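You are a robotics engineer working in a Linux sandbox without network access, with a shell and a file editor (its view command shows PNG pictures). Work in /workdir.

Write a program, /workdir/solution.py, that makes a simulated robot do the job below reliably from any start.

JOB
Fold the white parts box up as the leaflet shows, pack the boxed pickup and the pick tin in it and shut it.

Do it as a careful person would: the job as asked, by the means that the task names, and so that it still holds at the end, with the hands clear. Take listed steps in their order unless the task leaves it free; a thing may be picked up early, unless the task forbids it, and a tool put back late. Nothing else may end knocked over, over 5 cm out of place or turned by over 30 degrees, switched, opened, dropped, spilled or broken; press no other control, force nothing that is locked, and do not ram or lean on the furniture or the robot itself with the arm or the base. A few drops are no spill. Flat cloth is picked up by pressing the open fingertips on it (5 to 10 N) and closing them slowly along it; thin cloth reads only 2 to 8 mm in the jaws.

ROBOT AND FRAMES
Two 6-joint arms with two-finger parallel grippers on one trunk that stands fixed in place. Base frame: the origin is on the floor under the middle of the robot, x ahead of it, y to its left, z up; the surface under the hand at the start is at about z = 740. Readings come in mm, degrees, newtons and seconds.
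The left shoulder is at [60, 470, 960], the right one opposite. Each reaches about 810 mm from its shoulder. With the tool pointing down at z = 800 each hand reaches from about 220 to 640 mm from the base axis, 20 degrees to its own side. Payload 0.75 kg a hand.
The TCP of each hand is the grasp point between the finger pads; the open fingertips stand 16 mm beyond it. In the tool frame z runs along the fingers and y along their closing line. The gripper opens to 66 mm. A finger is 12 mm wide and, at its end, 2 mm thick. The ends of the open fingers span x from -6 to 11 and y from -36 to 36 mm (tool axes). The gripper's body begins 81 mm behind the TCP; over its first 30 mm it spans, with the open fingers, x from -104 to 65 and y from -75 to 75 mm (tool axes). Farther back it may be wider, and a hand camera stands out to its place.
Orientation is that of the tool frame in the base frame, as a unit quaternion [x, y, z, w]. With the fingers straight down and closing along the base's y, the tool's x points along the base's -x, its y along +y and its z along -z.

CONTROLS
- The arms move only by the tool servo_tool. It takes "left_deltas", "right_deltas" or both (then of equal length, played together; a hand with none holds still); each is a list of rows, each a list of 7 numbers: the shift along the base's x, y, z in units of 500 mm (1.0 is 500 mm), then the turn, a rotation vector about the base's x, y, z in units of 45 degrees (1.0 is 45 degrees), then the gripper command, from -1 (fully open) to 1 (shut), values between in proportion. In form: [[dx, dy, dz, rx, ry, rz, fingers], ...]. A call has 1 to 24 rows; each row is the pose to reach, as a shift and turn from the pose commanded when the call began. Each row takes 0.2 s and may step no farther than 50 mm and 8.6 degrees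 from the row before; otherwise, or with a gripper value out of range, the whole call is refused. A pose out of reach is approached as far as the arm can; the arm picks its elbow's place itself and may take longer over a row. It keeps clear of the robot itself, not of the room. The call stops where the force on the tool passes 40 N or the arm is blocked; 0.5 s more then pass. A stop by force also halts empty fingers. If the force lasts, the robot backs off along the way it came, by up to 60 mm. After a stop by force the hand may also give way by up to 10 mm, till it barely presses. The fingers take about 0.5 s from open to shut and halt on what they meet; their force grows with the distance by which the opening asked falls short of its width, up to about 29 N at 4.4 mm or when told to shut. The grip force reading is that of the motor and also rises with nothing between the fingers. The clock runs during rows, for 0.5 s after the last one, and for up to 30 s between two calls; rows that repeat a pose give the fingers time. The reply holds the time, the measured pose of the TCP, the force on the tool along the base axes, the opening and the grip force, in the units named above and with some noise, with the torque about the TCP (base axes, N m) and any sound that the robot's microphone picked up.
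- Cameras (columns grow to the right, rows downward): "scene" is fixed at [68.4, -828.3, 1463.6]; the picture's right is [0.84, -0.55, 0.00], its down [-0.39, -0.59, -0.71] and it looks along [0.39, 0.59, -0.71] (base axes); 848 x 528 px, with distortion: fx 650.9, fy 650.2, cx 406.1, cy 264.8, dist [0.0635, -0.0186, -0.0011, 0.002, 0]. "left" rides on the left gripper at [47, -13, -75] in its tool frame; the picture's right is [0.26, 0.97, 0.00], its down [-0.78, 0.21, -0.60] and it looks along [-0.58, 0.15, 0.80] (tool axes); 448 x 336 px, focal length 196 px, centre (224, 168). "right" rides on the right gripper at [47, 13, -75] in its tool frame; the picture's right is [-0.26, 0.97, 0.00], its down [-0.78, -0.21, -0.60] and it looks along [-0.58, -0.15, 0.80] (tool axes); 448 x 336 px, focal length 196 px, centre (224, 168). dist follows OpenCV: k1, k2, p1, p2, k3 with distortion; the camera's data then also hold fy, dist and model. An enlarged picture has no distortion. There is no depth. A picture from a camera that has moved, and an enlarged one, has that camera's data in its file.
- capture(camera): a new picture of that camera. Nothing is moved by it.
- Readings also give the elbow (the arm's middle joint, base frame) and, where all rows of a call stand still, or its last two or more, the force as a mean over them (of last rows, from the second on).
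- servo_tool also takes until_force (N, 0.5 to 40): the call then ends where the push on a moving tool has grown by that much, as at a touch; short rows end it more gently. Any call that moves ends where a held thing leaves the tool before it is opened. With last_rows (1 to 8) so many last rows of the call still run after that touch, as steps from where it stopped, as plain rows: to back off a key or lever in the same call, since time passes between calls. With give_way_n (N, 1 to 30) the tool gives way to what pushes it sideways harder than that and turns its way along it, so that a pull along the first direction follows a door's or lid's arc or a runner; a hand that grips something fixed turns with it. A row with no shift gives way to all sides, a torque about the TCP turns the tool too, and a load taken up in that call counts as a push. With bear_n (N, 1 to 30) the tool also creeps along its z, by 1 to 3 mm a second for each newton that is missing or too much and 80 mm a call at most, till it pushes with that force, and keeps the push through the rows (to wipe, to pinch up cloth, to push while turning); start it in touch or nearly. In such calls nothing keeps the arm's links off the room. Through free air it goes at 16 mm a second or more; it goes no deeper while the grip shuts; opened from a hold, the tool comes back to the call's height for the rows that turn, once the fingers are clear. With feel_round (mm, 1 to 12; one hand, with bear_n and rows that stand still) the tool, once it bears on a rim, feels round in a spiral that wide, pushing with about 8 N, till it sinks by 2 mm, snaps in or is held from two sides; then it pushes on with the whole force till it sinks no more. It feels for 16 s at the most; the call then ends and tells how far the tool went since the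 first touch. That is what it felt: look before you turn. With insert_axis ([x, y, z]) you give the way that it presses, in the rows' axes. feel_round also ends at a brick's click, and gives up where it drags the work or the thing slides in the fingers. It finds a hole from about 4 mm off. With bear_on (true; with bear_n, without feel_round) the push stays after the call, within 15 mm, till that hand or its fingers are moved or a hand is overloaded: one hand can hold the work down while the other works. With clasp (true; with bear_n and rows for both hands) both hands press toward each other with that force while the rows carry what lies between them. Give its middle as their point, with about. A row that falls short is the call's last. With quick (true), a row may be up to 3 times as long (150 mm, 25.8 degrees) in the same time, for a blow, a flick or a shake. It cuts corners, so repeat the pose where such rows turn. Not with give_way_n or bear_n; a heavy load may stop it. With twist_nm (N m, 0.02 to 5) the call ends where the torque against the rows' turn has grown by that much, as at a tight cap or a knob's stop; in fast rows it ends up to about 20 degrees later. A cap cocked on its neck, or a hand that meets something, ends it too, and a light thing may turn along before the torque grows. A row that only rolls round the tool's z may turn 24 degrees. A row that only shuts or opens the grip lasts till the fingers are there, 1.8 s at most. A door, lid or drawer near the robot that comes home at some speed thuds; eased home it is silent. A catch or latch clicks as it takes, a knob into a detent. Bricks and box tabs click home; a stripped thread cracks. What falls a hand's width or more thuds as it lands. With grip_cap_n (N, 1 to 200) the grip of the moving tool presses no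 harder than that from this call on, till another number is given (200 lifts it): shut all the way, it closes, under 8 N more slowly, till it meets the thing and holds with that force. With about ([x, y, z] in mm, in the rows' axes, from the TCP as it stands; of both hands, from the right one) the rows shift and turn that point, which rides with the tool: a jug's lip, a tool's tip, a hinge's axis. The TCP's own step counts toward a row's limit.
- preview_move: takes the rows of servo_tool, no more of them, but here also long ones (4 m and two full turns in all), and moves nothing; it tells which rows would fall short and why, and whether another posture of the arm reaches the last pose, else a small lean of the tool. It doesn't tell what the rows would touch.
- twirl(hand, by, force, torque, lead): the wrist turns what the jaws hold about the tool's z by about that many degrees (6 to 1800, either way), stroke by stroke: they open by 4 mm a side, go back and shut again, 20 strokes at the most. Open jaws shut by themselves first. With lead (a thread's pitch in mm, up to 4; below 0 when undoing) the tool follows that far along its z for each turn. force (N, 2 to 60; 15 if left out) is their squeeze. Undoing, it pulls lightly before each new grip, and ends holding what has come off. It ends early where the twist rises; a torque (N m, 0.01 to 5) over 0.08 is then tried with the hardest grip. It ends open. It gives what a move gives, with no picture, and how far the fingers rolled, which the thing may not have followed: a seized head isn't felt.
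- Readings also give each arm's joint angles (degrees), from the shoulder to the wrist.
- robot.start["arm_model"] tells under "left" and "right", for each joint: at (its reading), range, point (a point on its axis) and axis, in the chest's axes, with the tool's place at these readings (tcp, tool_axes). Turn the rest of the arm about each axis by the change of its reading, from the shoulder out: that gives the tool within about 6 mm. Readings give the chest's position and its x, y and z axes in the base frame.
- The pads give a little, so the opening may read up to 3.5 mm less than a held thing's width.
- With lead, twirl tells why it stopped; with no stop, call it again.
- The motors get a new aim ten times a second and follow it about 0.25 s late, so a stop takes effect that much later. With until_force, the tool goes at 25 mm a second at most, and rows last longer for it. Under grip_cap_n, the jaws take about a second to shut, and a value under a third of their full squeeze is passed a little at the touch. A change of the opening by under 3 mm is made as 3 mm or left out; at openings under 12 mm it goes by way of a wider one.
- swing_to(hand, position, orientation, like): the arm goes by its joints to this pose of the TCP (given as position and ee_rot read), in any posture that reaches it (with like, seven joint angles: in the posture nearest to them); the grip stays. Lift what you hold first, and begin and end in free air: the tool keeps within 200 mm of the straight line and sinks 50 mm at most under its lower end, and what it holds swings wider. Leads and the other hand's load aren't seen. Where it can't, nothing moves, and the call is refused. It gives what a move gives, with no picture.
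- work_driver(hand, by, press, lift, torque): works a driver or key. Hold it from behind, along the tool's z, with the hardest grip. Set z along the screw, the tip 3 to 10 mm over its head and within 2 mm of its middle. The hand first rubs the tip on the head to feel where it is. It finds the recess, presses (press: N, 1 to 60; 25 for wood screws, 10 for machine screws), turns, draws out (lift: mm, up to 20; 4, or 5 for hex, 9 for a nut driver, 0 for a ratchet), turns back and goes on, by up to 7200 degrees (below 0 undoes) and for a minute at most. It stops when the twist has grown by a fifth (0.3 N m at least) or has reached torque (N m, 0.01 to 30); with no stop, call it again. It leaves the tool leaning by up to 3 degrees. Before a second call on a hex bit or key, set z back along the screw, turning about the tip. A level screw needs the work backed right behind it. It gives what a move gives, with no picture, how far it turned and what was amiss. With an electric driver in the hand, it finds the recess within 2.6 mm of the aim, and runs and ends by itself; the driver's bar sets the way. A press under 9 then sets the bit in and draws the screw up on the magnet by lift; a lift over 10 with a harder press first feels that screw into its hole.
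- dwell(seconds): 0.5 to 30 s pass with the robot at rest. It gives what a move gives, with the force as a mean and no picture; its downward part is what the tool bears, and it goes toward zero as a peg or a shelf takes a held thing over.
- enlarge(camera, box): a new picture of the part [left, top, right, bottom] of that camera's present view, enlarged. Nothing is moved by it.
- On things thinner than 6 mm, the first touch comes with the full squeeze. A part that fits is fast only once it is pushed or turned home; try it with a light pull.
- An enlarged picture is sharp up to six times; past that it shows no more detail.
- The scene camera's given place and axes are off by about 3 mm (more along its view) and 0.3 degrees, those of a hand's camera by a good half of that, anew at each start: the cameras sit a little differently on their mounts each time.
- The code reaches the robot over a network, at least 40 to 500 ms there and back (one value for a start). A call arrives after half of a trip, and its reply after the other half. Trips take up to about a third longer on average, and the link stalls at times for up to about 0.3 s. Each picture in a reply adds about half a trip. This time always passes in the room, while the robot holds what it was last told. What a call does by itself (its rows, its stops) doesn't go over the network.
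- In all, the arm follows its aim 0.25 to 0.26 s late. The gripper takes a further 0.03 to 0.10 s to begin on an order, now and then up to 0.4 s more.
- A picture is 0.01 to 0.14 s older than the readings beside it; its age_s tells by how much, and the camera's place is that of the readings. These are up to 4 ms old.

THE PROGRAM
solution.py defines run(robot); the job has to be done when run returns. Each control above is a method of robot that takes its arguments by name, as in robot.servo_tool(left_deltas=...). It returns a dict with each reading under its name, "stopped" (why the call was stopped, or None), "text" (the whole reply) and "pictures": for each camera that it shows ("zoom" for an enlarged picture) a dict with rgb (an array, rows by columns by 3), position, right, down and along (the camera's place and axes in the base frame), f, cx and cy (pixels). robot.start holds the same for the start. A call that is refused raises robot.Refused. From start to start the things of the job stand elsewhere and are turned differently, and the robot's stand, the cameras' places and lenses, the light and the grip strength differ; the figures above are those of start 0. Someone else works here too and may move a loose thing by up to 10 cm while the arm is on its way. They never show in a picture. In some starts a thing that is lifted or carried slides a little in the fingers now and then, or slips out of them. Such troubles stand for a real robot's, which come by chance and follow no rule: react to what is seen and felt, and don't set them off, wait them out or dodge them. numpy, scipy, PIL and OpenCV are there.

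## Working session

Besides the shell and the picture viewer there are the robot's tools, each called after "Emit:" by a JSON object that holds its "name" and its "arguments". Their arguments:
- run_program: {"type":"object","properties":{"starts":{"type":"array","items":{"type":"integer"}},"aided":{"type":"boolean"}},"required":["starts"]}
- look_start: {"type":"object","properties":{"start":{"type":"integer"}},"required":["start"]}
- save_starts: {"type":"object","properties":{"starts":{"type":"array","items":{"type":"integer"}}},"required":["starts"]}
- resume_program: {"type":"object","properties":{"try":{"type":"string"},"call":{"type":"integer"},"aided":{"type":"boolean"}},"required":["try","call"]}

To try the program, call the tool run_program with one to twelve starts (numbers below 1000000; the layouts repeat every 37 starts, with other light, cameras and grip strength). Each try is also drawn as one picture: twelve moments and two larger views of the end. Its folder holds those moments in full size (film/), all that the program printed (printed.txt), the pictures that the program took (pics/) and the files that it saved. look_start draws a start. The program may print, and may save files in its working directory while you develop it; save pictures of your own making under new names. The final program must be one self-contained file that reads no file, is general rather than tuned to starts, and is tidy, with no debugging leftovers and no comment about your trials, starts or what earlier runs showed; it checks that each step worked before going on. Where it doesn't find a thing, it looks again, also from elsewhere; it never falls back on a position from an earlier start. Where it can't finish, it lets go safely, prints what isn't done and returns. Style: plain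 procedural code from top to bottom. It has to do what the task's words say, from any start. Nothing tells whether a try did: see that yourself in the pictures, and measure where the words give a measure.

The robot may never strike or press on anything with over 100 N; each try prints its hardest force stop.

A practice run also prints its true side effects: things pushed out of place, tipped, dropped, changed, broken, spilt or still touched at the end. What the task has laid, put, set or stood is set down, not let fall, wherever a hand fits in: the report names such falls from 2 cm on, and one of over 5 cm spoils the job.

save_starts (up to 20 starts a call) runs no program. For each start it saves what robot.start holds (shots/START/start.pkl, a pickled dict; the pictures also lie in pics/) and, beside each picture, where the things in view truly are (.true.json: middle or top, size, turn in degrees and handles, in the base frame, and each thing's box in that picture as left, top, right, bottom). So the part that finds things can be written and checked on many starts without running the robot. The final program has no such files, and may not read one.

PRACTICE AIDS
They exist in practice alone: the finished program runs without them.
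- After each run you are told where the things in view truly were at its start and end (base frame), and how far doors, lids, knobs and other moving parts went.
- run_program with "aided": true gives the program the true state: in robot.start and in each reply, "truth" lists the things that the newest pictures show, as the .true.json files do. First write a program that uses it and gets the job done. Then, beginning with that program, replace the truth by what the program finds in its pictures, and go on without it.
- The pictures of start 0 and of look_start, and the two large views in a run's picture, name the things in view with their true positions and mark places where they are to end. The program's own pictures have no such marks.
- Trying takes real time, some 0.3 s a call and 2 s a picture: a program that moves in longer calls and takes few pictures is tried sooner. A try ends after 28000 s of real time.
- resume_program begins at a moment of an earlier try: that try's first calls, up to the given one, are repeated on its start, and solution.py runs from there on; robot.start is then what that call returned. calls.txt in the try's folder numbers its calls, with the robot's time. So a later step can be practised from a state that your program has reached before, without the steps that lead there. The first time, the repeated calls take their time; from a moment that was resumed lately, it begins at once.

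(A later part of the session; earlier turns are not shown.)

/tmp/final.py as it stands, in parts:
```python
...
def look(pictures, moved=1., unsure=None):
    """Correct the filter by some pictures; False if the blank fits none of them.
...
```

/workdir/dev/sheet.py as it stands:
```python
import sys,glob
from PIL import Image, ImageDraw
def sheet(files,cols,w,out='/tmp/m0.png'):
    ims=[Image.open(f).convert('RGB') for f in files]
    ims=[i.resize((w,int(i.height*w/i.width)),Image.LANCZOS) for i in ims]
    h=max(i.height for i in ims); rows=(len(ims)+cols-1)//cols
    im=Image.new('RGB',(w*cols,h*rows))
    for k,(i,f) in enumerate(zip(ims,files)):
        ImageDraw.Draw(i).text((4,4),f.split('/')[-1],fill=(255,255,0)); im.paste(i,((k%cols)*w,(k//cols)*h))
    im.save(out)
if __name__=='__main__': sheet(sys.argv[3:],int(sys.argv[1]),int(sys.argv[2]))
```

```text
truly, at the start (base frame, mm): white parts box middle [343.0, -58.0, 741.0], turned 164.0 degrees; boxed pickup middle [329.0, 306.0, 750.0], turned 89.0 degrees; white parts box inside top [343.0, -59.0, 743.0], turned 164.0 degrees; pick tin middle [270.0, 151.0, 749.0], turned 55.0 degrees; white parts box back wall middle [314.0, -161.0, 741.0], turned to -0.0 degrees (shut 90.0, open 0.0); white parts box left side middle [451.0, -88.0, 741.0], turned to 0.0 degrees (shut 90.0, open 0.0); white parts box front wall middle [372.0, 45.0, 741.0], turned to -0.0 degrees (shut 90.0, open 0.0); white parts box right side middle [235.0, -27.0, 741.0], turned to -0.0 degrees (shut 90.0, open 0.0); white parts box left back ear middle [422.0, -191.0, 741.0], turned to 0.0 degrees (shut 90.0, open 0.0); white parts box wall top middle [380.0, 73.0, 741.0], turned to -0.0 degrees (shut 90.0, open 0.0); white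 parts box right back ear middle [206.0, -130.0, 741.0], turned to 0.0 degrees (shut 90.0, open 0.0); white parts box left front ear middle [480.0, 15.0, 741.0], turned to -0.0 degrees (shut 90.0, open 0.0); white parts box right front ear middle [265.0, 76.0, 741.0], turned to -0.0 degrees (shut 90.0, open 0.0); white parts box inner wall middle [388.0, 101.0, 741.0], turned to -0.0 degrees (shut 90.0, open 0.0); white parts box lid middle [286.0, -259.0, 741.0], turned to 0.0 degrees (shut 90.0, open 0.0); white parts box left lid wing middle [383.0, -290.0, 741.0], turned to 0.0 degrees (shut 90.0, open 0.0)
truly, at the end (base frame, mm): white parts box middle [392.0, -40.0, 741.0], turned -179.0 degrees; white parts box inside top [392.0, -41.0, 743.0], turned -179.0 degrees; bush nut middle [291.0, -505.0, 753.0], turned -90.0 degrees; bush nut middle [291.0, -547.0, 753.0], turned -90.0 degrees; green power lead middle [340.0, 471.0, 743.0]; bush nut middle [291.0, -589.0, 753.0], turned -90.0 degrees; green power plug middle [433.0, 502.0, 745.0], turned -90.0 degrees; peg board middle [274.0, -610.0, 749.0], turned -90.0 degrees; green power plug middle [433.0, 438.0, 745.0], turned -90.0 degrees; red jack plug middle [423.0, 577.0, 747.0], turned -90.0 degrees; machine head middle [277.0, -783.0, 759.0], turned 90.0 degrees; white parts box right back ear middle [336.0, -119.0, 767.0], turned to 89.5 degrees (shut 90.0, open 0.0); white parts box back wall middle [394.0, -122.0, 767.0], turned to 87.7 degrees (shut 90.0, open 0.0)
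truly, parts that move: white parts box back wall turns from 90 (shut) to 0 (open) degrees: -0 at the start, -0.4 to 90.6 on the way, 87.7 at the end; white parts box left side turns from 90 (shut) to 0 (open) degrees: 0 at the start, 0 to 153.6 on the way, 89.7 at the end; white parts box front wall turns from 90 (shut) to 0 (open) degrees: -0 at the start, -0.2 to 90.6 on the way, 89.4 at the end; white parts box right side turns from 90 (shut) to 0 (open) degrees: -0 at the start, -0 to 155.4 on the way, 89.8 at the end; white parts box left back ear turns from 90 (shut) to 0 (open) degrees: 0 at the start, -45.4 to 172 on the way, 89.5 at the end; white parts box wall top turns from 90 (shut) to 0 (open) degrees: -0 at the start, -0.2 to 97.3 on the way, 91.2 at the end; white parts box right back ear turns from 90 (shut) to 0 (open) degrees: 0 at the start, -51.2 to 172 on the way, 89.5 at the end; white parts box left front ear turns from 90 (shut) to 0 (open) degrees: -0 at the start, -45 to 172 on the way, 89.6 at the end
The box is folded, packed and shut.

start 127: the program ran to its end; ended at 2120 s after 932 calls; force stops 2, the hardest at 40 N; side effects: none; picture: runs/065_start127/film.png
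truly, at the start (base frame, mm): white parts box middle [352.0, -209.0, 741.0], turned 167.0 degrees; boxed pickup middle [461.0, 70.0, 750.0], turned -19.0 degrees; white parts box inside top [352.0, -210.0, 743.0], turned 167.0 degrees; pick tin middle [493.0, 163.0, 749.0], turned -167.0 degrees; white parts box inner wall middle [388.0, -48.0, 741.0], turned to -0.0 degrees (shut 90.0, open 0.0); white parts box left side middle [462.0, -233.0, 741.0], turned to 0.0 degrees (shut 90.0, open 0.0); white parts box wall top middle [382.0, -76.0, 741.0], turned to -0.0 degrees (shut 90.0, open 0.0); white parts box back wall middle [329.0, -313.0, 741.0], turned to -0.0 degrees (shut 90.0, open 0.0); white parts box left back ear middle [438.0, -337.0, 741.0], turned to 0.0 degrees (shut 90.0, open 0.0); green power plug middle [383.0, 238.0, 745.0], turned -90.0 degrees; white parts box right front ear middle [266.0, -79.0, 741.0], turned to -0.0 degrees (shut 90.0, open 0.0); white parts box front wall middle [376.0, -104.0, 741.0], turned to -0.0 degrees (shut 90.0, open 0.0); leaflet middle [641.0, -217.0, 873.0], turned -106.0 degrees; white parts box left front ear middle [485.0, -128.0, 741.0], turned to -0.0 degrees (shut 90.0, open 0.0); green power lead middle [290.0, 271.0, 743.0]; white parts box right side middle [243.0, -184.0, 741.0], turned to -0.0 degrees (shut 90.0, open 0.0)
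truly, at the end (base frame, mm): white parts box middle [393.0, -29.0, 741.0], turned -178.0 degrees; white parts box inside top [393.0, -30.0, 743.0], turned -178.0 degrees; red jack plug middle [373.0, 377.0, 747.0], turned -90.0 degrees; green power plug middle [383.0, 302.0, 745.0], turned -90.0 degrees; green power lead middle [290.0, 271.0, 743.0]; bush nut middle [241.0, -705.0, 753.0], turned -90.0 degrees; green power plug middle [383.0, 238.0, 745.0], turned -90.0 degrees; bush nut middle [241.0, -747.0, 753.0], turned -90.0 degrees; peg board middle [224.0, -810.0, 749.0], turned -90.0 degrees; wiring chart middle [686.0, 550.0, 873.0], turned -90.0 degrees; white parts box back wall middle [395.0, -111.0, 767.0], turned to 87.7 degrees (shut 90.0, open 0.0); leaflet middle [641.0, -217.0, 873.0], turned -106.0 degrees
truly, parts that move: white parts box inner wall turns from 90 (shut) to 0 (open) degrees: -0 at the start, -0.1 to 109.6 on the way, 84.4 at the end; white parts box left side turns from 90 (shut) to 0 (open) degrees: 0 at the start, 0 to 156.5 on the way, 89.9 at the end; white parts box wall top turns from 90 (shut) to 0 (open) degrees: -0 at the start, -0.2 to 97.5 on the way, 94.7 at the end; white parts box back wall turns from 90 (shut) to 0 (open) degrees: -0 at the start, -0.3 to 90.6 on the way, 87.7 at the end; white parts box left back ear turns from 90 (shut) to 0 (open) degrees: 0 at the start, -54.4 to 172 on the way, 89.5 at the end; white parts box right front ear turns from 90 (shut) to 0 (open) degrees: -0 at the start, -59.1 to 172 on the way, 89.6 at the end; white parts box front wall turns from 90 (shut) to 0 (open) degrees: -0 at the start, -0.2 to 90.5 on the way, 89.5 at the end; white parts box left front ear turns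 from 90 (shut) to 0 (open) degrees: -0 at the start, -54.1 to 172 on the way, 89.6 at the end
The box is folded, packed and shut.

start 125: the program ran to its end; ended at 1845 s after 868 calls; force stops 1, the hardest at 40 N; side effects: none; picture: runs/065_start125/film.png
truly, at the start (base frame, mm): white parts box middle [358.0, -42.0, 741.0], turned -149.0 degrees; boxed pickup middle [363.0, 201.0, 750.0], turned -108.0 degrees; white parts box inside top [359.0, -43.0, 743.0], turned -149.0 degrees; pick tin middle [317.0, 329.0, 749.0], turned -109.0 degrees; white parts box left front ear middle [398.0, 108.0, 741.0], turned to -0.0 degrees (shut 90.0, open 0.0); white parts box inner wall middle [273.0, 99.0, 741.0], turned to -0.0 degrees (shut 90.0, open 0.0); white parts box right side middle [262.0, -100.0, 741.0], turned to -0.0 degrees (shut 90.0, open 0.0); white parts box wall top middle [288.0, 75.0, 741.0], turned to -0.0 degrees (shut 90.0, open 0.0); white parts box front wall middle [303.0, 50.0, 741.0], turned to -0.0 degrees (shut 90.0, open 0.0); white parts box right front ear middle [207.0, -7.0, 741.0], turned to -0.0 degrees (shut 90.0, open 0.0); white parts box right back ear middle [317.0, -191.0, 741.0], turned to 0.0 degrees (shut 90.0, open 0.0); white parts box back wall middle [414.0, -133.0, 741.0], turned to -0.0 degrees (shut 90.0, open 0.0); white parts box left side middle [454.0, 16.0, 741.0], turned to 0.0 degrees (shut 90.0, open 0.0); green power plug middle [433.0, 438.0, 745.0], turned -90.0 degrees; green power lead middle [340.0, 471.0, 743.0]; white parts box left back ear middle [509.0, -75.0, 741.0], turned to 0.0 degrees (shut 90.0, open 0.0)
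truly, at the end (base frame, mm): white parts box middle [394.0, -35.0, 741.0], turned -178.0 degrees; white parts box inside top [395.0, -36.0, 743.0], turned -178.0 degrees; bush nut middle [291.0, -505.0, 753.0], turned -90.0 degrees; bush nut middle [291.0, -547.0, 753.0], turned -90.0 degrees; green power lead middle [340.0, 471.0, 743.0]; bush nut middle [291.0, -589.0, 753.0], turned -90.0 degrees; green power plug middle [433.0, 502.0, 745.0], turned -90.0 degrees; green power plug middle [433.0, 438.0, 745.0], turned -90.0 degrees; peg board middle [274.0, -610.0, 749.0], turned -90.0 degrees; red jack plug middle [423.0, 577.0, 747.0], turned -90.0 degrees; machine head middle [276.0, -783.0, 759.0], turned 90.0 degrees; white parts box back wall middle [397.0, -117.0, 767.0], turned to 87.7 degrees (shut 90.0, open 0.0)
truly, parts that move: white parts box left front ear turns from 90 (shut) to 0 (open) degrees: -0 at the start, -71.8 to 172 on the way, 89.6 at the end; white parts box inner wall turns from 90 (shut) to 0 (open) degrees: -0 at the start, -0.1 to 110 on the way, 85.5 at the end; white parts box right side turns from 90 (shut) to 0 (open) degrees: -0 at the start, -0 to 157 on the way, 90.5 at the end; white parts box wall top turns from 90 (shut) to 0 (open) degrees: -0 at the start, -0.1 to 97.2 on the way, 93.7 at the end; white parts box front wall turns from 90 (shut) to 0 (open) degrees: -0 at the start, -0.2 to 90.6 on the way, 89.5 at the end; white parts box right front ear turns from 90 (shut) to 0 (open) degrees: -0 at the start, -56.3 to 172 on the way, 89.6 at the end; white parts box right back ear turns from 90 (shut) to 0 (open) degrees: 0 at the start, -56.6 to 172 on the way, 89.5 at the end; white parts box back wall turns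 from 90 (shut) to 0 (open) degrees: -0 at the start, -0.2 to 90.6 on the way, 87.7 at the end
The box is folded, packed and shut.

start 120: the program ran to its end; ended at 1796 s after 879 calls; force stops 1, the hardest at 40 N; side effects: none; picture: runs/065_start120/film.png
truly, at the start (base frame, mm): white parts box middle [406.0, -213.0, 741.0], turned -171.0 degrees; boxed pickup middle [608.0, 135.0, 750.0], turned -8.0 degrees; white parts box inside top [406.0, -215.0, 743.0], turned -171.0 degrees; pick tin middle [423.0, 111.0, 749.0], turned -96.0 degrees; white parts box right side middle [295.0, -231.0, 741.0], turned to -0.0 degrees (shut 90.0, open 0.0); white parts box right back ear middle [312.0, -336.0, 741.0], turned to 0.0 degrees (shut 90.0, open 0.0); white parts box right front ear middle [279.0, -124.0, 741.0], turned to -0.0 degrees (shut 90.0, open 0.0); white parts box back wall middle [423.0, -319.0, 741.0], turned to -0.0 degrees (shut 90.0, open 0.0); white parts box front wall middle [389.0, -107.0, 741.0], turned to -0.0 degrees (shut 90.0, open 0.0); white parts box wall top middle [385.0, -78.0, 741.0], turned to -0.0 degrees (shut 90.0, open 0.0); white parts box left side middle [517.0, -195.0, 741.0], turned to 0.0 degrees (shut 90.0, open 0.0); white parts box inner wall middle [380.0, -50.0, 741.0], turned to -0.0 degrees (shut 90.0, open 0.0); white parts box left back ear middle [534.0, -301.0, 741.0], turned to 0.0 degrees (shut 90.0, open 0.0); white parts box left front ear middle [500.0, -89.0, 741.0], turned to -0.0 degrees (shut 90.0, open 0.0); white parts box right lid wing middle [339.0, -439.0, 741.0], turned to 0.0 degrees (shut 90.0, open 0.0); white parts box lid middle [439.0, -420.0, 741.0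], turned to 0.0 degrees (shut 90.0, open 0.0)
truly, at the end (base frame, mm): white parts box middle [386.0, -39.0, 741.0], turned 179.0 degrees; boxed pickup middle [350.0, -44.0, 753.0], turned 89.0 degrees; white parts box inside top [386.0, -40.0, 743.0], turned 179.0 degrees; red jack plug middle [473.0, 427.0, 747.0], turned -90.0 degrees; green power lead middle [390.0, 321.0, 743.0]; bush nut middle [341.0, -655.0, 753.0], turned -90.0 degrees; green power plug middle [483.0, 352.0, 745.0], turned -90.0 degrees; bush nut middle [341.0, -697.0, 753.0], turned -90.0 degrees; green power plug middle [483.0, 288.0, 745.0], turned -90.0 degrees; bush nut middle [341.0, -739.0, 753.0], turned -90.0 degrees; peg board middle [324.0, -760.0, 749.0], turned -90.0 degrees; white parts box back wall middle [384.0, -121.0, 767.0], turned to 87.7 degrees (shut 90.0, open 0.0)
truly, parts that move: white parts box right side turns from 90 (shut) to 0 (open) degrees: -0 at the start, -0 to 156.2 on the way, 89.8 at the end; white parts box right back ear turns from 90 (shut) to 0 (open) degrees: 0 at the start, -54.1 to 172 on the way, 89.5 at the end; white parts box right front ear turns from 90 (shut) to 0 (open) degrees: -0 at the start, -53.8 to 172 on the way, 89.6 at the end; white parts box back wall turns from 90 (shut) to 0 (open) degrees: -0 at the start, -0.3 to 90.6 on the way, 87.7 at the end; white parts box front wall turns from 90 (shut) to 0 (open) degrees: -0 at the start, -0.2 to 90.6 on the way, 89.5 at the end; white parts box wall top turns from 90 (shut) to 0 (open) degrees: -0 at the start, -0.1 to 97.6 on the way, 94.3 at the end; white parts box left side turns from 90 (shut) to 0 (open) degrees: 0 at the start, 0 to 153.3 on the way, 89.8 at the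 end; white parts box inner wall turns from 90 (shut) to 0 (open) degrees: -0 at the start, -0.1 to 106.9 on the way, 84.9 at the end
The box is folded, packed and shut.

start 129: the program ran to its end; ended at 1693 s after 776 calls; force stops 0; side effects: none; picture: runs/065_start129/film.png
truly, at the start (base frame, mm): white parts box middle [368.0, -14.0, 741.0], turned -155.0 degrees; boxed pickup middle [524.0, 282.0, 750.0], turned 83.0 degrees; white parts box inside top [369.0, -15.0, 743.0], turned -155.0 degrees; pick tin middle [403.0, 273.0, 749.0], turned 145.0 degrees; white parts box right side middle [266.0, -61.0, 741.0], turned to 0.0 degrees (shut 90.0, open 0.0); white parts box right front ear middle [221.0, 37.0, 741.0], turned to -0.0 degrees (shut 90.0, open 0.0); white parts box front wall middle [323.0, 84.0, 741.0], turned to -0.0 degrees (shut 90.0, open 0.0); white parts box right back ear middle [312.0, -158.0, 741.0], turned to 0.0 degrees (shut 90.0, open 0.0); white parts box wall top middle [311.0, 110.0, 741.0], turned to -0.0 degrees (shut 90.0, open 0.0); green power plug middle [433.0, 388.0, 745.0], turned -90.0 degrees; white parts box back wall middle [413.0, -111.0, 741.0], turned to -0.0 degrees (shut 90.0, open 0.0); green power lead middle [340.0, 421.0, 743.0]; white parts box inner wall middle [299.0, 136.0, 741.0], turned to -0.0 degrees (shut 90.0, open 0.0); green power plug middle [433.0, 452.0, 745.0], turned -90.0 degrees; white parts box left side middle [470.0, 34.0, 741.0], turned to 0.0 degrees (shut 90.0, open 0.0); white parts box left front ear middle [424.0, 131.0, 741.0], turned to -0.0 degrees (shut 90.0, open 0.0)
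truly, at the end (base frame, mm): white parts box middle [395.0, -43.0, 741.0], turned -179.0 degrees; white parts box inside top [395.0, -45.0, 743.0], turned -179.0 degrees; bush nut middle [291.0, -555.0, 753.0], turned -90.0 degrees; green power lead middle [340.0, 421.0, 743.0]; bush nut middle [291.0, -597.0, 753.0], turned -90.0 degrees; red jack plug middle [423.0, 527.0, 747.0], turned -90.0 degrees; green power plug middle [433.0, 452.0, 745.0], turned -90.0 degrees; green power plug middle [433.0, 388.0, 745.0], turned -90.0 degrees; bush nut middle [291.0, -639.0, 753.0], turned -90.0 degrees; peg board middle [274.0, -660.0, 749.0], turned -90.0 degrees; white parts box right back ear middle [339.0, -123.0, 766.0], turned to 89.5 degrees (shut 90.0, open 0.0); white parts box back wall middle [397.0, -126.0, 767.0], turned to 87.7 degrees (shut 90.0, open 0.0); machine head middle [277.0, -833.0, 759.0], turned 90.0 degrees
truly, parts that move: white parts box right side turns from 90 (shut) to 0 (open) degrees: 0 at the start, 0 to 161.3 on the way, 91.2 at the end; white parts box right front ear turns from 90 (shut) to 0 (open) degrees: -0 at the start, -71.6 to 172 on the way, 89.6 at the end; white parts box front wall turns from 90 (shut) to 0 (open) degrees: -0 at the start, -0.2 to 90.6 on the way, 89.5 at the end; white parts box right back ear turns from 90 (shut) to 0 (open) degrees: 0 at the start, -71.8 to 172 on the way, 89.5 at the end; white parts box wall top turns from 90 (shut) to 0 (open) degrees: -0 at the start, -0 to 97.4 on the way, 91.7 at the end; white parts box back wall turns from 90 (shut) to 0 (open) degrees: -0 at the start, -0.2 to 90.7 on the way, 87.7 at the end; white parts box inner wall turns from 90 (shut) to 0 (open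) degrees: -0 at the start, -0.1 to 107.8 on the way, 87.5 at the end; white parts box left side turns from 90 (shut) to 0 (open) degrees: 0 at the start, 0 to 157.4 on the way, 89.7 at the end
The box is folded, packed and shut.

start 123: the program ran to its end; ended at 1882 s after 925 calls; force stops 1, the hardest at 40 N; side effects: none; picture: runs/065_start123/film.png
truly, at the start (base frame, mm): white parts box middle [425.0, -79.0, 741.0], turned -175.0 degrees; boxed pickup middle [501.0, 188.0, 750.0], turned -14.0 degrees; white parts box inside top [425.0, -81.0, 743.0], turned -175.0 degrees; pick tin middle [392.0, 169.0, 749.0], turned -171.0 degrees; white parts box right side middle [313.0, -88.0, 741.0], turned to -0.0 degrees (shut 90.0, open 0.0); white parts box right back ear middle [321.0, -194.0, 741.0], turned to 0.0 degrees (shut 90.0, open 0.0); white parts box right front ear middle [304.0, 20.0, 741.0], turned to -0.0 degrees (shut 90.0, open 0.0); white parts box back wall middle [433.0, -186.0, 741.0], turned to -0.0 degrees (shut 90.0, open 0.0); white parts box front wall middle [416.0, 28.0, 741.0], turned to -0.0 degrees (shut 90.0, open 0.0); white parts box wall top middle [414.0, 57.0, 741.0], turned to -0.0 degrees (shut 90.0, open 0.0); white parts box inner wall middle [412.0, 85.0, 741.0], turned to -0.0 degrees (shut 90.0, open 0.0); white parts box left side middle [536.0, -70.0, 741.0], turned to 0.0 degrees (shut 90.0, open 0.0); white parts box right lid wing middle [340.0, -299.0, 741.0], turned to 0.0 degrees (shut 90.0, open 0.0); white parts box lid middle [441.0, -287.0, 741.0], turned to 0.0 degrees (shut 90.0, open 0.0); white parts box left back ear middle [545.0, -176.0, 741.0], turned to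 0.0 degrees (shut 90.0, open 0.0); white parts box left front ear middle [528.0, 37.0, 741.0], turned to -0.0 degrees (shut 90.0, open 0.0)
truly, at the end (base frame, mm): white parts box middle [399.0, -33.0, 741.0], turned -178.0 degrees; bush nut middle [341.0, -555.0, 753.0], turned -90.0 degrees; green power lead middle [390.0, 421.0, 743.0]; bush nut middle [341.0, -597.0, 753.0], turned -90.0 degrees; bush nut middle [341.0, -639.0, 753.0], turned -90.0 degrees; red jack plug middle [473.0, 527.0, 747.0], turned -90.0 degrees; green power plug middle [483.0, 452.0, 745.0], turned -90.0 degrees; peg board middle [324.0, -660.0, 749.0], turned -90.0 degrees; green power plug middle [483.0, 388.0, 745.0], turned -90.0 degrees; white parts box back wall middle [402.0, -116.0, 767.0], turned to 86.4 degrees (shut 90.0, open 0.0); machine head middle [326.0, -833.0, 759.0], turned 90.0 degrees
truly, parts that move: white parts box right side turns from 90 (shut) to 0 (open) degrees: -0 at the start, -0 to 159.8 on the way, 91.1 at the end; white parts box right back ear turns from 90 (shut) to 0 (open) degrees: 0 at the start, -65.4 to 172 on the way, 90 at the end; white parts box right front ear turns from 90 (shut) to 0 (open) degrees: -0 at the start, -65.2 to 172 on the way, 89.6 at the end; white parts box back wall turns from 90 (shut) to 0 (open) degrees: -0 at the start, -0.3 to 90.6 on the way, 86.4 at the end; white parts box front wall turns from 90 (shut) to 0 (open) degrees: -0 at the start, -0.2 to 90.5 on the way, 89.5 at the end; white parts box wall top turns from 90 (shut) to 0 (open) degrees: -0 at the start, -0.6 to 97.7 on the way, 93 at the end; white parts box inner wall turns from 90 (shut) to 0 (open) degrees: -0 at the start, -0.1 to 108.9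 on the way, 86.1 at the end; white parts box left side turns from 90 (shut) to 0 (open) degrees: 0 at the start, 0 to 159.3 on the way, 90.9 at the end
The box is folded, packed and shut.
```

```bash
cd /workdir; for d in runs/065_*; do echo == $d $(grep -c "look.*B=.*L=.*P=" $d/log.txt) $(awk '/STEP shut/{f=1} f' $d/log.txt | grep "look.* B=" | head -1 | grep -o "B=.* P=[^ ]*") '|' $(grep -B2 contents $d/log.txt | grep -o "| .*\|contents.*" | tr '\n' ' '); done; awk '/STEP shut/{f=1} f' runs/065_start123/log.txt | cut -c1-170 | tail -24; ls runs/065_start123/film | tail -3
```

```text
== runs/065_start113 1 B=26~1(27) L=0~1(-0) P=57~1(58) | | L=92 P=87 | L=95 P=85 contents [0, 0]
== runs/065_start114 1 B=25~1(24) L=7~1(8) P=56~1(56) | | B=88 L=91 P=89 | Ebf=91 Ebn=92 B=90 L=93 contents [0, 0]
== runs/065_start115 1 B=26~1(26) L=1~1(-0) P=55~1(55) | | B=87 L=90 P=89 | L=94 P=85 box=400,-34,2 t0 contents [0, 3]
== runs/065_start117 1 B=26~1(26) L=-0~1(-0) P=58~1(58) | | L=91 P=88 | L=95 P=85 contents [0, 0]
== runs/065_start118 1 B=25~1(26) L=0~1(-0) P=58~1(58) | | L=91 P=88 | L=95 P=85 contents [0, 3]
== runs/065_start120 1 B=25~1(26) L=-0~1(-0) P=59~1(58) | | B=88 L=92 P=88 | L=95 P=85 contents [0, 0]
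== runs/065_start122 1 B=27~1(27) L=-1~1(-0) P=58~1(58) | | L=92 P=88 | L=95 P=85 contents [0, 0]
== runs/065_start123 1 B=24~1(25) L=1~1(-0) P=54~1(56) | | L=86 P=35 | L=90 P=-2 contents [0, 0]
== runs/065_start125 1 B=25~1(26) L=-0~1(-0) P=60~1(60) | | L=92 P=88 | L=95 P=85 contents [0, 0]
== runs/065_start126 1 B=24~1(25) L=2~1(-0) P=52~1(52) | | L=93 P=87 | L=95 P=85 contents [0, 0]
== runs/065_start127 1 B=26~1(26) L=-0~1(-0) P=50~1(49) | | L=90 P=89 | L=94 P=85 contents [0, 0]
== runs/065_start129 1 B=26~1(27) L=0~1(-0) P=54~1(54) | | L=91 P=88 | L=95 P=85 contents [0, 7]
    . r #890 tip=[  -2.1 -105.9  140.8] miss=[-2.1  1.7  2.3] F=[-3 -2  1] w=41.3/0.1 | B=60 L=28
    . r #891 tip=[ -0.4 -74.9 113.8] miss=[-0.4  2.   1.1] F=[-3 -3  1] w=65.9/0.0 | B=74 L=31
    . r #892 tip=[ -1.6 -55.3  94.9] miss=[-1.6  3.2  1.2] F=[-2 -2  2] w=65.9/0.1 | B=88 L=32
    . r #893 tip=[ -1.2 -50.6  86.9] miss=[-1.2  2.9  1.7] F=[-3 -4  3] w=63.0/0.0 | B=91 L=38
    . r #894 tip=[ -1.1 -45.4  80.4] miss=[-1.1  2.2  1.8] F=[-3 -2  4] w=60.6/0.6 | L=50
  choose left margin 12 (-1, 10)
  look163 s132/190 l10/49 T=87~2(94) I=92~2(85) L=55~1(51) box=[399.3 -35.3   2.9] off=[ 5.3 -9.3 -2.1] BAD
    . l #900 tip=[ -1.8  81.7 150.3] miss=[-1.8 -1.  -1.1] F=[-3  4  0] w=33.9/0.0 | F=90 L=51 box=394,-25,5 t0
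    . l #901 tip=[ -1.1  69.8 118.5] miss=[-1.1  0.6 -1.4] F=[-3  6  3] w=33.9/0.0 | B=87 L=58 P=82
    . l #902 tip=[  4.5  65.7 114.3] miss=[4.5 3.2 0.7] F=[-3  9  5] w=33.8/0.1 | Ebf=91 Ebn=91 B=83 L=64 box=399,-29,3 t0
    . l #903 tip=[ 10.5  60.3 112.6] miss=[10.5  6.1  2.8] F=[-2 11  4] w=29.4/0.1 | L=65 P=80 box=404,-34,0 t0
    . l #904 tip=[ 12.1  63.6 103.9] miss=[12.1  4.8  4.7] F=[1 7 7] w=29.4/0.0 | Ebf=89 Ebn=89 L=69 P=76
    . l #905 tip=[12.7 67.3 91.7] miss=[12.7  5.2  3.9] F=[1 8 6] w=29.4/0.1 | B=86 L=76 Wf=89 P=71 box=405,-36,-1 t3
  look164 s51/77 l0/22 s77/183 l16/48 T=87~2(94) I=92~2(85) L=68~5(76) P=90~5(70) Ebn=94~1(89) box=[397.  -33.6  -0.2] off=[-8.   2.4  0.8] BAD
    . l #908 tip=[12.6 69.5 81.7] miss=[12.6  5.3  3. ] F=[-2  9  5] w=29.3/0.1 | L=79 P=67
    . l #909 tip=[11.  72.4 70.9] miss=[11.   6.2  1.1] F=[2 6 4] w=25.8/0.1 | L=81 P=61 box=404,-38,0 t1
    . l #910 tip=[ 8.2 69.4 65.5] miss=[8.2 1.1 5.3] F=[2 5 7] w=22.4/3.1 | F=90 L=83 P=65 box=402,-38,0 t0
    . l #911 tip=[-1.1 51.7 74.4] miss=[-1.1 -0.8 -2.3] F=[-4  3  1] w=26.7/0.1 | F=90 B=89 P=57 box=399,-34,2 t0
    . l #912 tip=[-1.4 51.6 74.4] miss=[-1.4 -0.9 -2.2] F=[-5  4  0] w=32.6/0.4 | 
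    . l #913 tip=[-1.6 51.2 74. ] miss=[-1.6 -1.7 -0.3] F=[ 7 -6 -1] w=65.9/0.2 | 
    . l #914 tip=[-1.4 53.2 64.2] miss=[-1.4 -0.7 -0.7] F=[ 1 -1  5] w=65.9/0.2 | L=86 P=35
    . l #915 tip=[-1.6 51.8 57.9] miss=[-1.6 -2.6  2.5] F=[ 1 -2  9] w=65.9/0.6 | L=90 P=-2
  contents [0, 0]
CHECKPOINT shut call 925
09_1362s.png
10_1782s.png
11_1882s.png
```

```bash
cd /workdir; awk '/STEP raise_sides 0/{f=1} /STEP raise_sides 1/{f=0} f' runs/065_start115/log.txt | grep -v choose | cut -c1-170 | head -90
```

```text
STEP raise_sides 0
  see pickup s [(array([554.8, 215.5,   8. ]), 0.5)] || [ 554.  214.  750. -171.    0.]
  see tin s [(array([377.6, 278.5,   0.5]), 0.3)] || [377. 276. 749. -58.   0.]
  slide [ 326.2 -104.7   -8.3] [392. -95.   0.] {'left': 25, 'right': 25}
  look23 l128/128  box=[ 326.3 -104.2   -8.6] off=[-1.7  0.8 -0.6]
  look24 r96/114  box=[ 326.7 -103.7   -8.6] off=[-1.3  1.3 -0.6]
  slid l #51 tip=[ 49.1 125.7   5.6] miss=[2.2 3.2 0.2] F=[ 0  1 11] w=0.0/26.3 | box=390,-94,-3 t0
  slid r #51 tip=[  92.2 -186.7    5.4] miss=[ 2.3 -1.5  0. ] F=[ 0  1 10] w=0.0/23.6 | 
  look25 s489/503  box=[388.9 -93.6  -2.7] off=[-1.1  0.4  0.3]
  look26 r126/126  box=[387.3 -94.4  -3. ] off=[-2.7 -0.4  0. ]
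bite far side -1 r #60 tip=[ 80.  -14.6   4. ] miss=[1.5 0.4 1. ] F=[ 1  1 21] w=65.9/0.1 | 
  gripped 58.0 expected 59.7
   roll r #62 tip=[ 81.3 -14.    4.4] miss=[-4.8  1.  -0.3] F=[-3 -3 16] w=43.3/0.2 | box=392,-94,-3 t0
   roll r #63 tip=[ 86.8 -12.8   4.9] miss=[-9.7  2.2 -4.6] F=[-1  1 14] w=19.9/0.0 | box=397,-93,-3 t0
   roll r #64 tip=[ 92.6 -13.8   4.7] miss=[-11.5   1.2 -11.4] F=[1 4 8] w=0.0/13.2 | box=404,-93,-3 t0
   roll r #65 tip=[ 89.9 -17.3   5.1] miss=[ -9.2  -2.3 -16.5] F=[3 4 3] w=0.0/13.6 | box=402,-96,-3 t0
done inset 8 r #65 tip=[ 89.9 -17.3   5.1] miss=[ -9.2  -2.3 -16.5] F=[3 4 3] w=0.0/13.6 | 
  look27 s372/390 r35/36 s488/503 r109/110 Sf=-1~0(0) box=[396.9 -95.8  -3.7] off=[-2.1  0.2 -0.7]
  look28 r129/129  box=[396.4 -96.3  -3.7] off=[-2.6 -0.3 -0.7]
bite far side -1 r #74 tip=[ 79.2 -15.2   3.5] miss=[ 0.7 -0.2  0.5] F=[-2 -2 21] w=65.9/0.6 | box=399,-96,-3 t0
  gripped 58.8 expected 59.7
   roll r #76 tip=[ 80.6 -14.6   4.2] miss=[-4.   0.4 -0.2] F=[ 0  1 16] w=46.4/0.1 | box=401,-95,-3 t0
   roll r #77 tip=[ 86.4 -14.3   4.4] miss=[-9.6  0.7 -4.9] F=[ 0  1 14] w=21.2/0.1 | box=407,-95,-4 t0
   roll r #78 tip=[ 92.2 -14.9   4.5] miss=[-11.9   0.1 -11.6] F=[3 4 6] w=0.0/0.1 | box=414,-95,-4 t0
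   roll r #79 tip=[ 88.8 -18.8   5.1] miss=[-10.4  -3.8 -16.5] F=[2 3 4] w=0.0/0.0 | box=411,-98,-4 t0
done inset 8 r #79 tip=[ 88.8 -18.8   5.1] miss=[-10.4  -3.8 -16.5] F=[2 3 4] w=0.0/0.0 | 
  look29 s375/390 r36/36 s490/503 r110/110 Sf=-1~0(0) box=[404.  -99.5  -4.6] off=[-3.  -0.5 -0.6]
  slide [404.  -99.5  -4.6] [392. -95.   0.] {'left': 25, 'right': 25}
  look30 l148/148  box=[403.7 -99.   -4.7] off=[-3.3  0.  -0.7]
  look31 r95/100  box=[404.4 -98.   -4.7] off=[-1.6  1.  -0.7]
  slid l #94 tip=[-18.6 112.6   5.3] miss=[ 3.5  4.8 -0.1] F=[0 0 8] w=0.0/26.5 | box=401,-92,-1 t0
  slid r #94 tip=[   5.  -201.3    5.2] miss=[ 4.6  1.  -0.3] F=[ 4  4 10] w=0.0/0.1 | 
  look32 s486/503  box=[397.7 -92.6  -1. ] off=[-2.3 -0.6 -0. ]
  look33 r127/127  box=[397.4 -93.   -1. ] off=[-2.6 -1.  -0. ]
bite far side -1 r #103 tip=[ 80.9 -13.1   3.5] miss=[2.4 1.9 0.5] F=[ 0  1 18] w=65.9/0.5 | 
  gripped 57.1 expected 59.7
   roll r #105 tip=[ 82.5 -12.9   3.9] miss=[-2.4  2.1 -0.5] F=[-1  0 15] w=45.8/0.3 | box=403,-92,-1 t0
   roll r #106 tip=[ 88.8 -12.6   4.6] miss=[-7.4  2.4 -4.8] F=[0 2 8] w=20.6/0.0 | box=409,-91,-1 t0
   roll r #107 tip=[ 95.3 -13.7   3.9] miss=[ -8.7   1.3 -12.2] F=[2 5 6] w=0.0/8.8 | box=416,-91,-2 t0
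   roll r #108 tip=[ 92.4 -17.7   4.6] miss=[ -6.7  -2.7 -17. ] F=[2 3 2] w=0.0/8.5 | box=413,-95,-2 t0
done inset 8 r #108 tip=[ 92.4 -17.7   4.6] miss=[ -6.7  -2.7 -17. ] F=[2 3 2] w=0.0/8.5 | 
  look34 s374/390 r29/30 s488/503 r100/101 Sf=-1~0(0) box=[408.4 -95.   -2.4] off=[-2.6 -1.  -0.4]
  slide [408.4 -95.   -2.4] [392. -95.   0.] {'right': 25}
  look35 r195/203  box=[408.4 -95.   -2.5] off=[-2.6 -1.  -0.5]
  slid r #118 tip=[-16.8 -20.    5.3] miss=[ 3.8 -2.9 -0.1] F=[1 0 9] w=0.0/0.1 | box=401,-97,-2 t0
  look36 s488/503  box=[397.8 -97.1  -2.3] off=[-3.2 -0.1 -0.3]
  look37 r128/128  box=[397.8 -97.3  -2.3] off=[-3.2 -0.3 -0.3]
bite far side -1 r #126 tip=[ 79.6 -15.5   3.3] miss=[ 1.1 -0.5  0.3] F=[ 1  1 21] w=65.9/0.3 | 
  gripped 58.6 expected 59.7
   roll r #128 tip=[ 83.  -14.7   3.9] miss=[-5.6  0.3 -1.4] F=[-1 -1 15] w=38.2/0.0 | box=405,-96,-2 t0
   roll r #129 tip=[ 90.1 -14.4   4.3] miss=[-10.9   0.6  -6.8] F=[-2  0 10] w=10.5/0.1 | box=412,-95,-2 t0
   roll r #130 tip=[ 94.1 -14.9   4. ] miss=[-10.    0.1 -12.1] F=[4 8 6] w=0.0/13.1 | box=415,-95,-3 t0
   roll r #131 tip=[ 90.6 -19.6   4.1] miss=[ -8.5  -4.6 -17.5] F=[3 4 4] w=0.0/12.7 | box=412,-99,-3 t0
done inset 8 r #131 tip=[ 90.6 -19.6   4.1] miss=[ -8.5  -4.6 -17.5] F=[3 4 4] w=0.0/12.7 | 
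  look38 s374/390 r35/35 s490/503 r110/110 Sf=-1~0(0) box=[ 405.7 -100.1   -3.3] off=[-3.3 -0.1 -0.3]
  slide [ 405.7 -100.1   -3.3] [392. -95.   0.] {'left': 25, 'right': 25}
  look39 l147/147  box=[405.7 -99.4  -3.4] off=[-3.3  0.6 -0.4]
  look40 r93/99  box=[406.4 -99.2  -3.4] off=[-2.6  0.8 -0.4]
  slid l #146 tip=[-18.3 112.6   5. ] miss=[ 3.   3.9 -0.4] F=[2 0 9] w=0.0/25.9 | box=400,-93,-1 t0
  slid r #146 tip=[  -6.8 -201.7    4.7] miss=[-0.8  0.1 -0.7] F=[-2  1 17] w=0.0/0.0 | 
  look41 s491/503  box=[397.3 -93.6  -1.5] off=[-3.7 -0.6 -0.5]
  look42 r129/129  box=[397.5 -93.8  -1.5] off=[-3.5 -0.8 -0.5]
bite far side -1 r #155 tip=[ 79.  -15.5   3.3] miss=[ 0.5 -0.5  0.3] F=[-2 -2 20] w=65.9/0.1 | 
  gripped 58.8 expected 59.7
   roll r #157 tip=[ 79.1 -15.1   3.7] miss=[ 0.2 -0.1  0.6] F=[ 6  4 16] w=58.0/9.6 | Sf=17 box=402,-93,-1 t0
   roll r #158 tip=[ 82.7 -15.1   3.9] miss=[-6.  -0.1 -2.8] F=[ 0  1 16] w=36.5/0.2 | Sf=3 box=405,-93,-1 t0
   roll r #159 tip=[ 89.2 -15.3   4.3] miss=[-10.3  -0.3  -9.5] F=[-1  1  8] w=10.1/0.0 | box=412,-92,-2 t0
   roll r #160 tip=[ 90.7 -18.6   4.2] miss=[ -8.5  -3.6 -17.4] F=[2 4 3] w=0.0/21.3 | box=412,-94,-2 t0
done inset 8 r #160 tip=[ 90.7 -18.6   4.2] miss=[ -8.5  -3.6 -17.4] F=[2 4 3] w=0.0/21.3 | 
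  look43 s374/390 r35/35 s489/503 r110/110 Sf=2~0(3) box=[404.9 -95.7  -2.3] off=[-3.1 -0.7 -0.3]
  slide [404.9 -95.7  -2.3] [392. -95.   0.] {'right': 25}
  look44 r201/209  box=[405.  -95.6  -2.4] off=[-3.  -0.6 -0.4]
  slid r #170 tip=[-14.2 -18.2   5.3] miss=[ 2.8 -1.9 -0.2] F=[1 1 9] w=0.0/0.1 | box=399,-96,-2 t0
  look45 s491/503  box=[395.2 -96.5  -2. ] off=[-3.8 -0.5 -0. ]
  look46 r128/129  box=[395.4 -96.4  -2. ] off=[-3.6 -0.4 -0. ]
bite far side 2 r #178 tip=[ 79.6 -15.5   3. ] miss=[ 1.1 -0.5 -0. ] F=[ 1  0 20] w=65.9/0.7 | 
  gripped 58.6 expected 59.7
   roll r #180 tip=[ 79.9 -15.    3.5] miss=[0.7 0.  0.4] F=[ 4  3 16] w=57.5/8.9 | Sf=20
   roll r #181 tip=[ 82.9 -14.5   4.2] miss=[2.2 0.5 0.4] F=[ 6  5 12] w=53.5/5.4 | Sf=27
   roll r #182 tip=[ 84.7 -15.6   4.3] miss=[ 2.1 -0.6 -0.8] F=[ 6  5 12] w=48.3/10.0 | Sf=29 box=396,-96,-2 t0
   roll r #183 tip=[ 84.2 -15.5   4.6] miss=[ 2.8 -0.5 -1. ] F=[ 4  2 14] w=47.9/8.8 | Sf=44
done inset 8 r #183 tip=[ 84.2 -15.5   4.6] miss=[ 2.8 -0.5 -1. ] F=[ 4  2 14] w=47.9/8.8 | 
  look47 s377/390 r27/27 s491/503 r97/97 Sf=15~1(17) box=[391.7 -95.9  -2.8] off=[-3.3 -0.9  0.2]
  look48 r127/127  box=[391.6 -95.9  -2.8] off=[-3.4 -0.9  0.2]
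bite far side 15 r #192 tip=[ 76.9 -15.7   3. ] miss=[ 1.  -0.7  0. ] F=[-1  1 20] w=65.9/0.3 | Sf=17
  gripped 58.4 expected 61.0
done inset 11 r #194 tip=[ 80.5 -17.4   4.8] miss=[ 1.3 -2.4 -1.2] F=[ 4  3 10] w=46.0/9.3 | Sf=56 box=389,-96,-4 t0
  look49 s376/387 r27/28 s493/503 r101/102 Sf=24~1(26) box=[384.2 -96.7  -4.5] off=[-3.8 -0.7 -0.5]
  look50 r119/129  box=[384.1 -96.5  -4.4] off=[-3.9 -0.5 -0.4]
bite far side 24 r #203 tip=[ 75.3 -14.5   3.2] miss=[2.1 0.5 0.2] F=[ 0  1 19] w=65.9/0.1 | Sf=26
```

```bash
cd /workdir; awk '/STEP shut/{f=1} f' runs/065_start123/log.txt | cut -c1-170 | head -26; python3 dev/sheet.py 2 700 runs/065_start123/film/11_1882s.png runs/065_start123/s*contents.png runs/065_start120/film/11*.png runs/065_start120/s*contents.png
```

```text
STEP shut 0
  slide [392.8   8.4   2.5] [392. -55.   0.] {'right': 25}
  look157 r87/122 I=92~2(88) box=[392.8   7.2   2.5] off=[ 3.8 -5.8 -0.5]
  slid r #855 tip=[  -4.6 -220.7    4.2] miss=[ 3.5 -1.2  0. ] F=[ 2 -1  6] w=0.0/4.0 | box=392,-33,3 t0
  look158 s396/408  box=[395.4 -38.5   2.4] off=[ 3.4 -5.5 -0.6]
  choose left margin 24 
  look159 l140/153 I=92~2(88) box=[394.4 -37.6   2.4] off=[ 2.4 -4.6 -0.6]
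  hold l #863 tip=[-34.7 -11.8  28.7] miss=[0.4 1.1 0.9] F=[ 3 -4 14] w=0.0/6.0 | 
  choose right margin 22 (1, 10)
  look160 r165/175 I=92~2(88) box=[393.9 -37.1   2.4] off=[ 1.9 -4.1 -0.6]
    . r #867 tip=[  -0.7 -302.4   23.8] miss=[-0.7  0.3 -1. ] F=[1 0 1] w=36.0/0.0 | 
    . r #868 tip=[  -2.6 -296.2   12.9] miss=[-2.6 -0.2 -2. ] F=[-2 -1  2] w=28.0/0.0 | 
    . r #869 tip=[  -2.6 -295.4   12.8] miss=[-2.6  0.6 -2.1] F=[-3 -2  6] w=1.8/33.0 | 
  look161 s135/138 r74/75 s257/264 r151/160 I=92~2(88) B=24~1(25) L=1~1(-0) P=54~1(56) box=[395.1 -38.8   2. ] off=[ 3.1 -4.8 -0. ]
  choose left margin 24 
  look162 l269/315 I=92~2(88) box=[394.5 -38.6   1.9] off=[ 2.5 -4.6 -0.1]
    . l #884 tip=[-4.3 74.2 52.6] miss=[-4.3 -3.3 -1.9] F=[ 1 -3 15] w=65.6/0.1 | B=24 box=391,-30,3 t0
CHECKPOINT raised call 884
  choose right margin 23 (1, 0)
    . r #887 tip=[   1.4 -266.8   82.9] miss=[ 1.4 -2.1  2.1] F=[ 3 -2 -2] w=0.0/0.2 | 
    . r #888 tip=[   9.4 -217.   149.1] miss=[  9.4 -10.6  11.5] F=[-3 -8  5] w=0.2/0.5 | F=90 T=94 I=85 B=42 L=8 box=393,-27,5 t0
    . r #889 tip=[  -1.2 -150.9  156.1] miss=[-1.2  1.4  5.6] F=[-2 -2  1] w=10.6/0.0 | B=47 L=26
    . r #890 tip=[  -2.1 -105.9  140.8] miss=[-2.1  1.7  2.3] F=[-3 -2  1] w=41.3/0.1 | B=60 L=28
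    . r #891 tip=[ -0.4 -74.9 113.8] miss=[-0.4  2.   1.1] F=[-3 -3  1] w=65.9/0.0 | B=74 L=31
    . r #892 tip=[ -1.6 -55.3  94.9] miss=[-1.6  3.2  1.2] F=[-2 -2  2] w=65.9/0.1 | B=88 L=32
    . r #893 tip=[ -1.2 -50.6  86.9] miss=[-1.2  2.9  1.7] F=[-3 -4  3] w=63.0/0.0 | B=91 L=38
```

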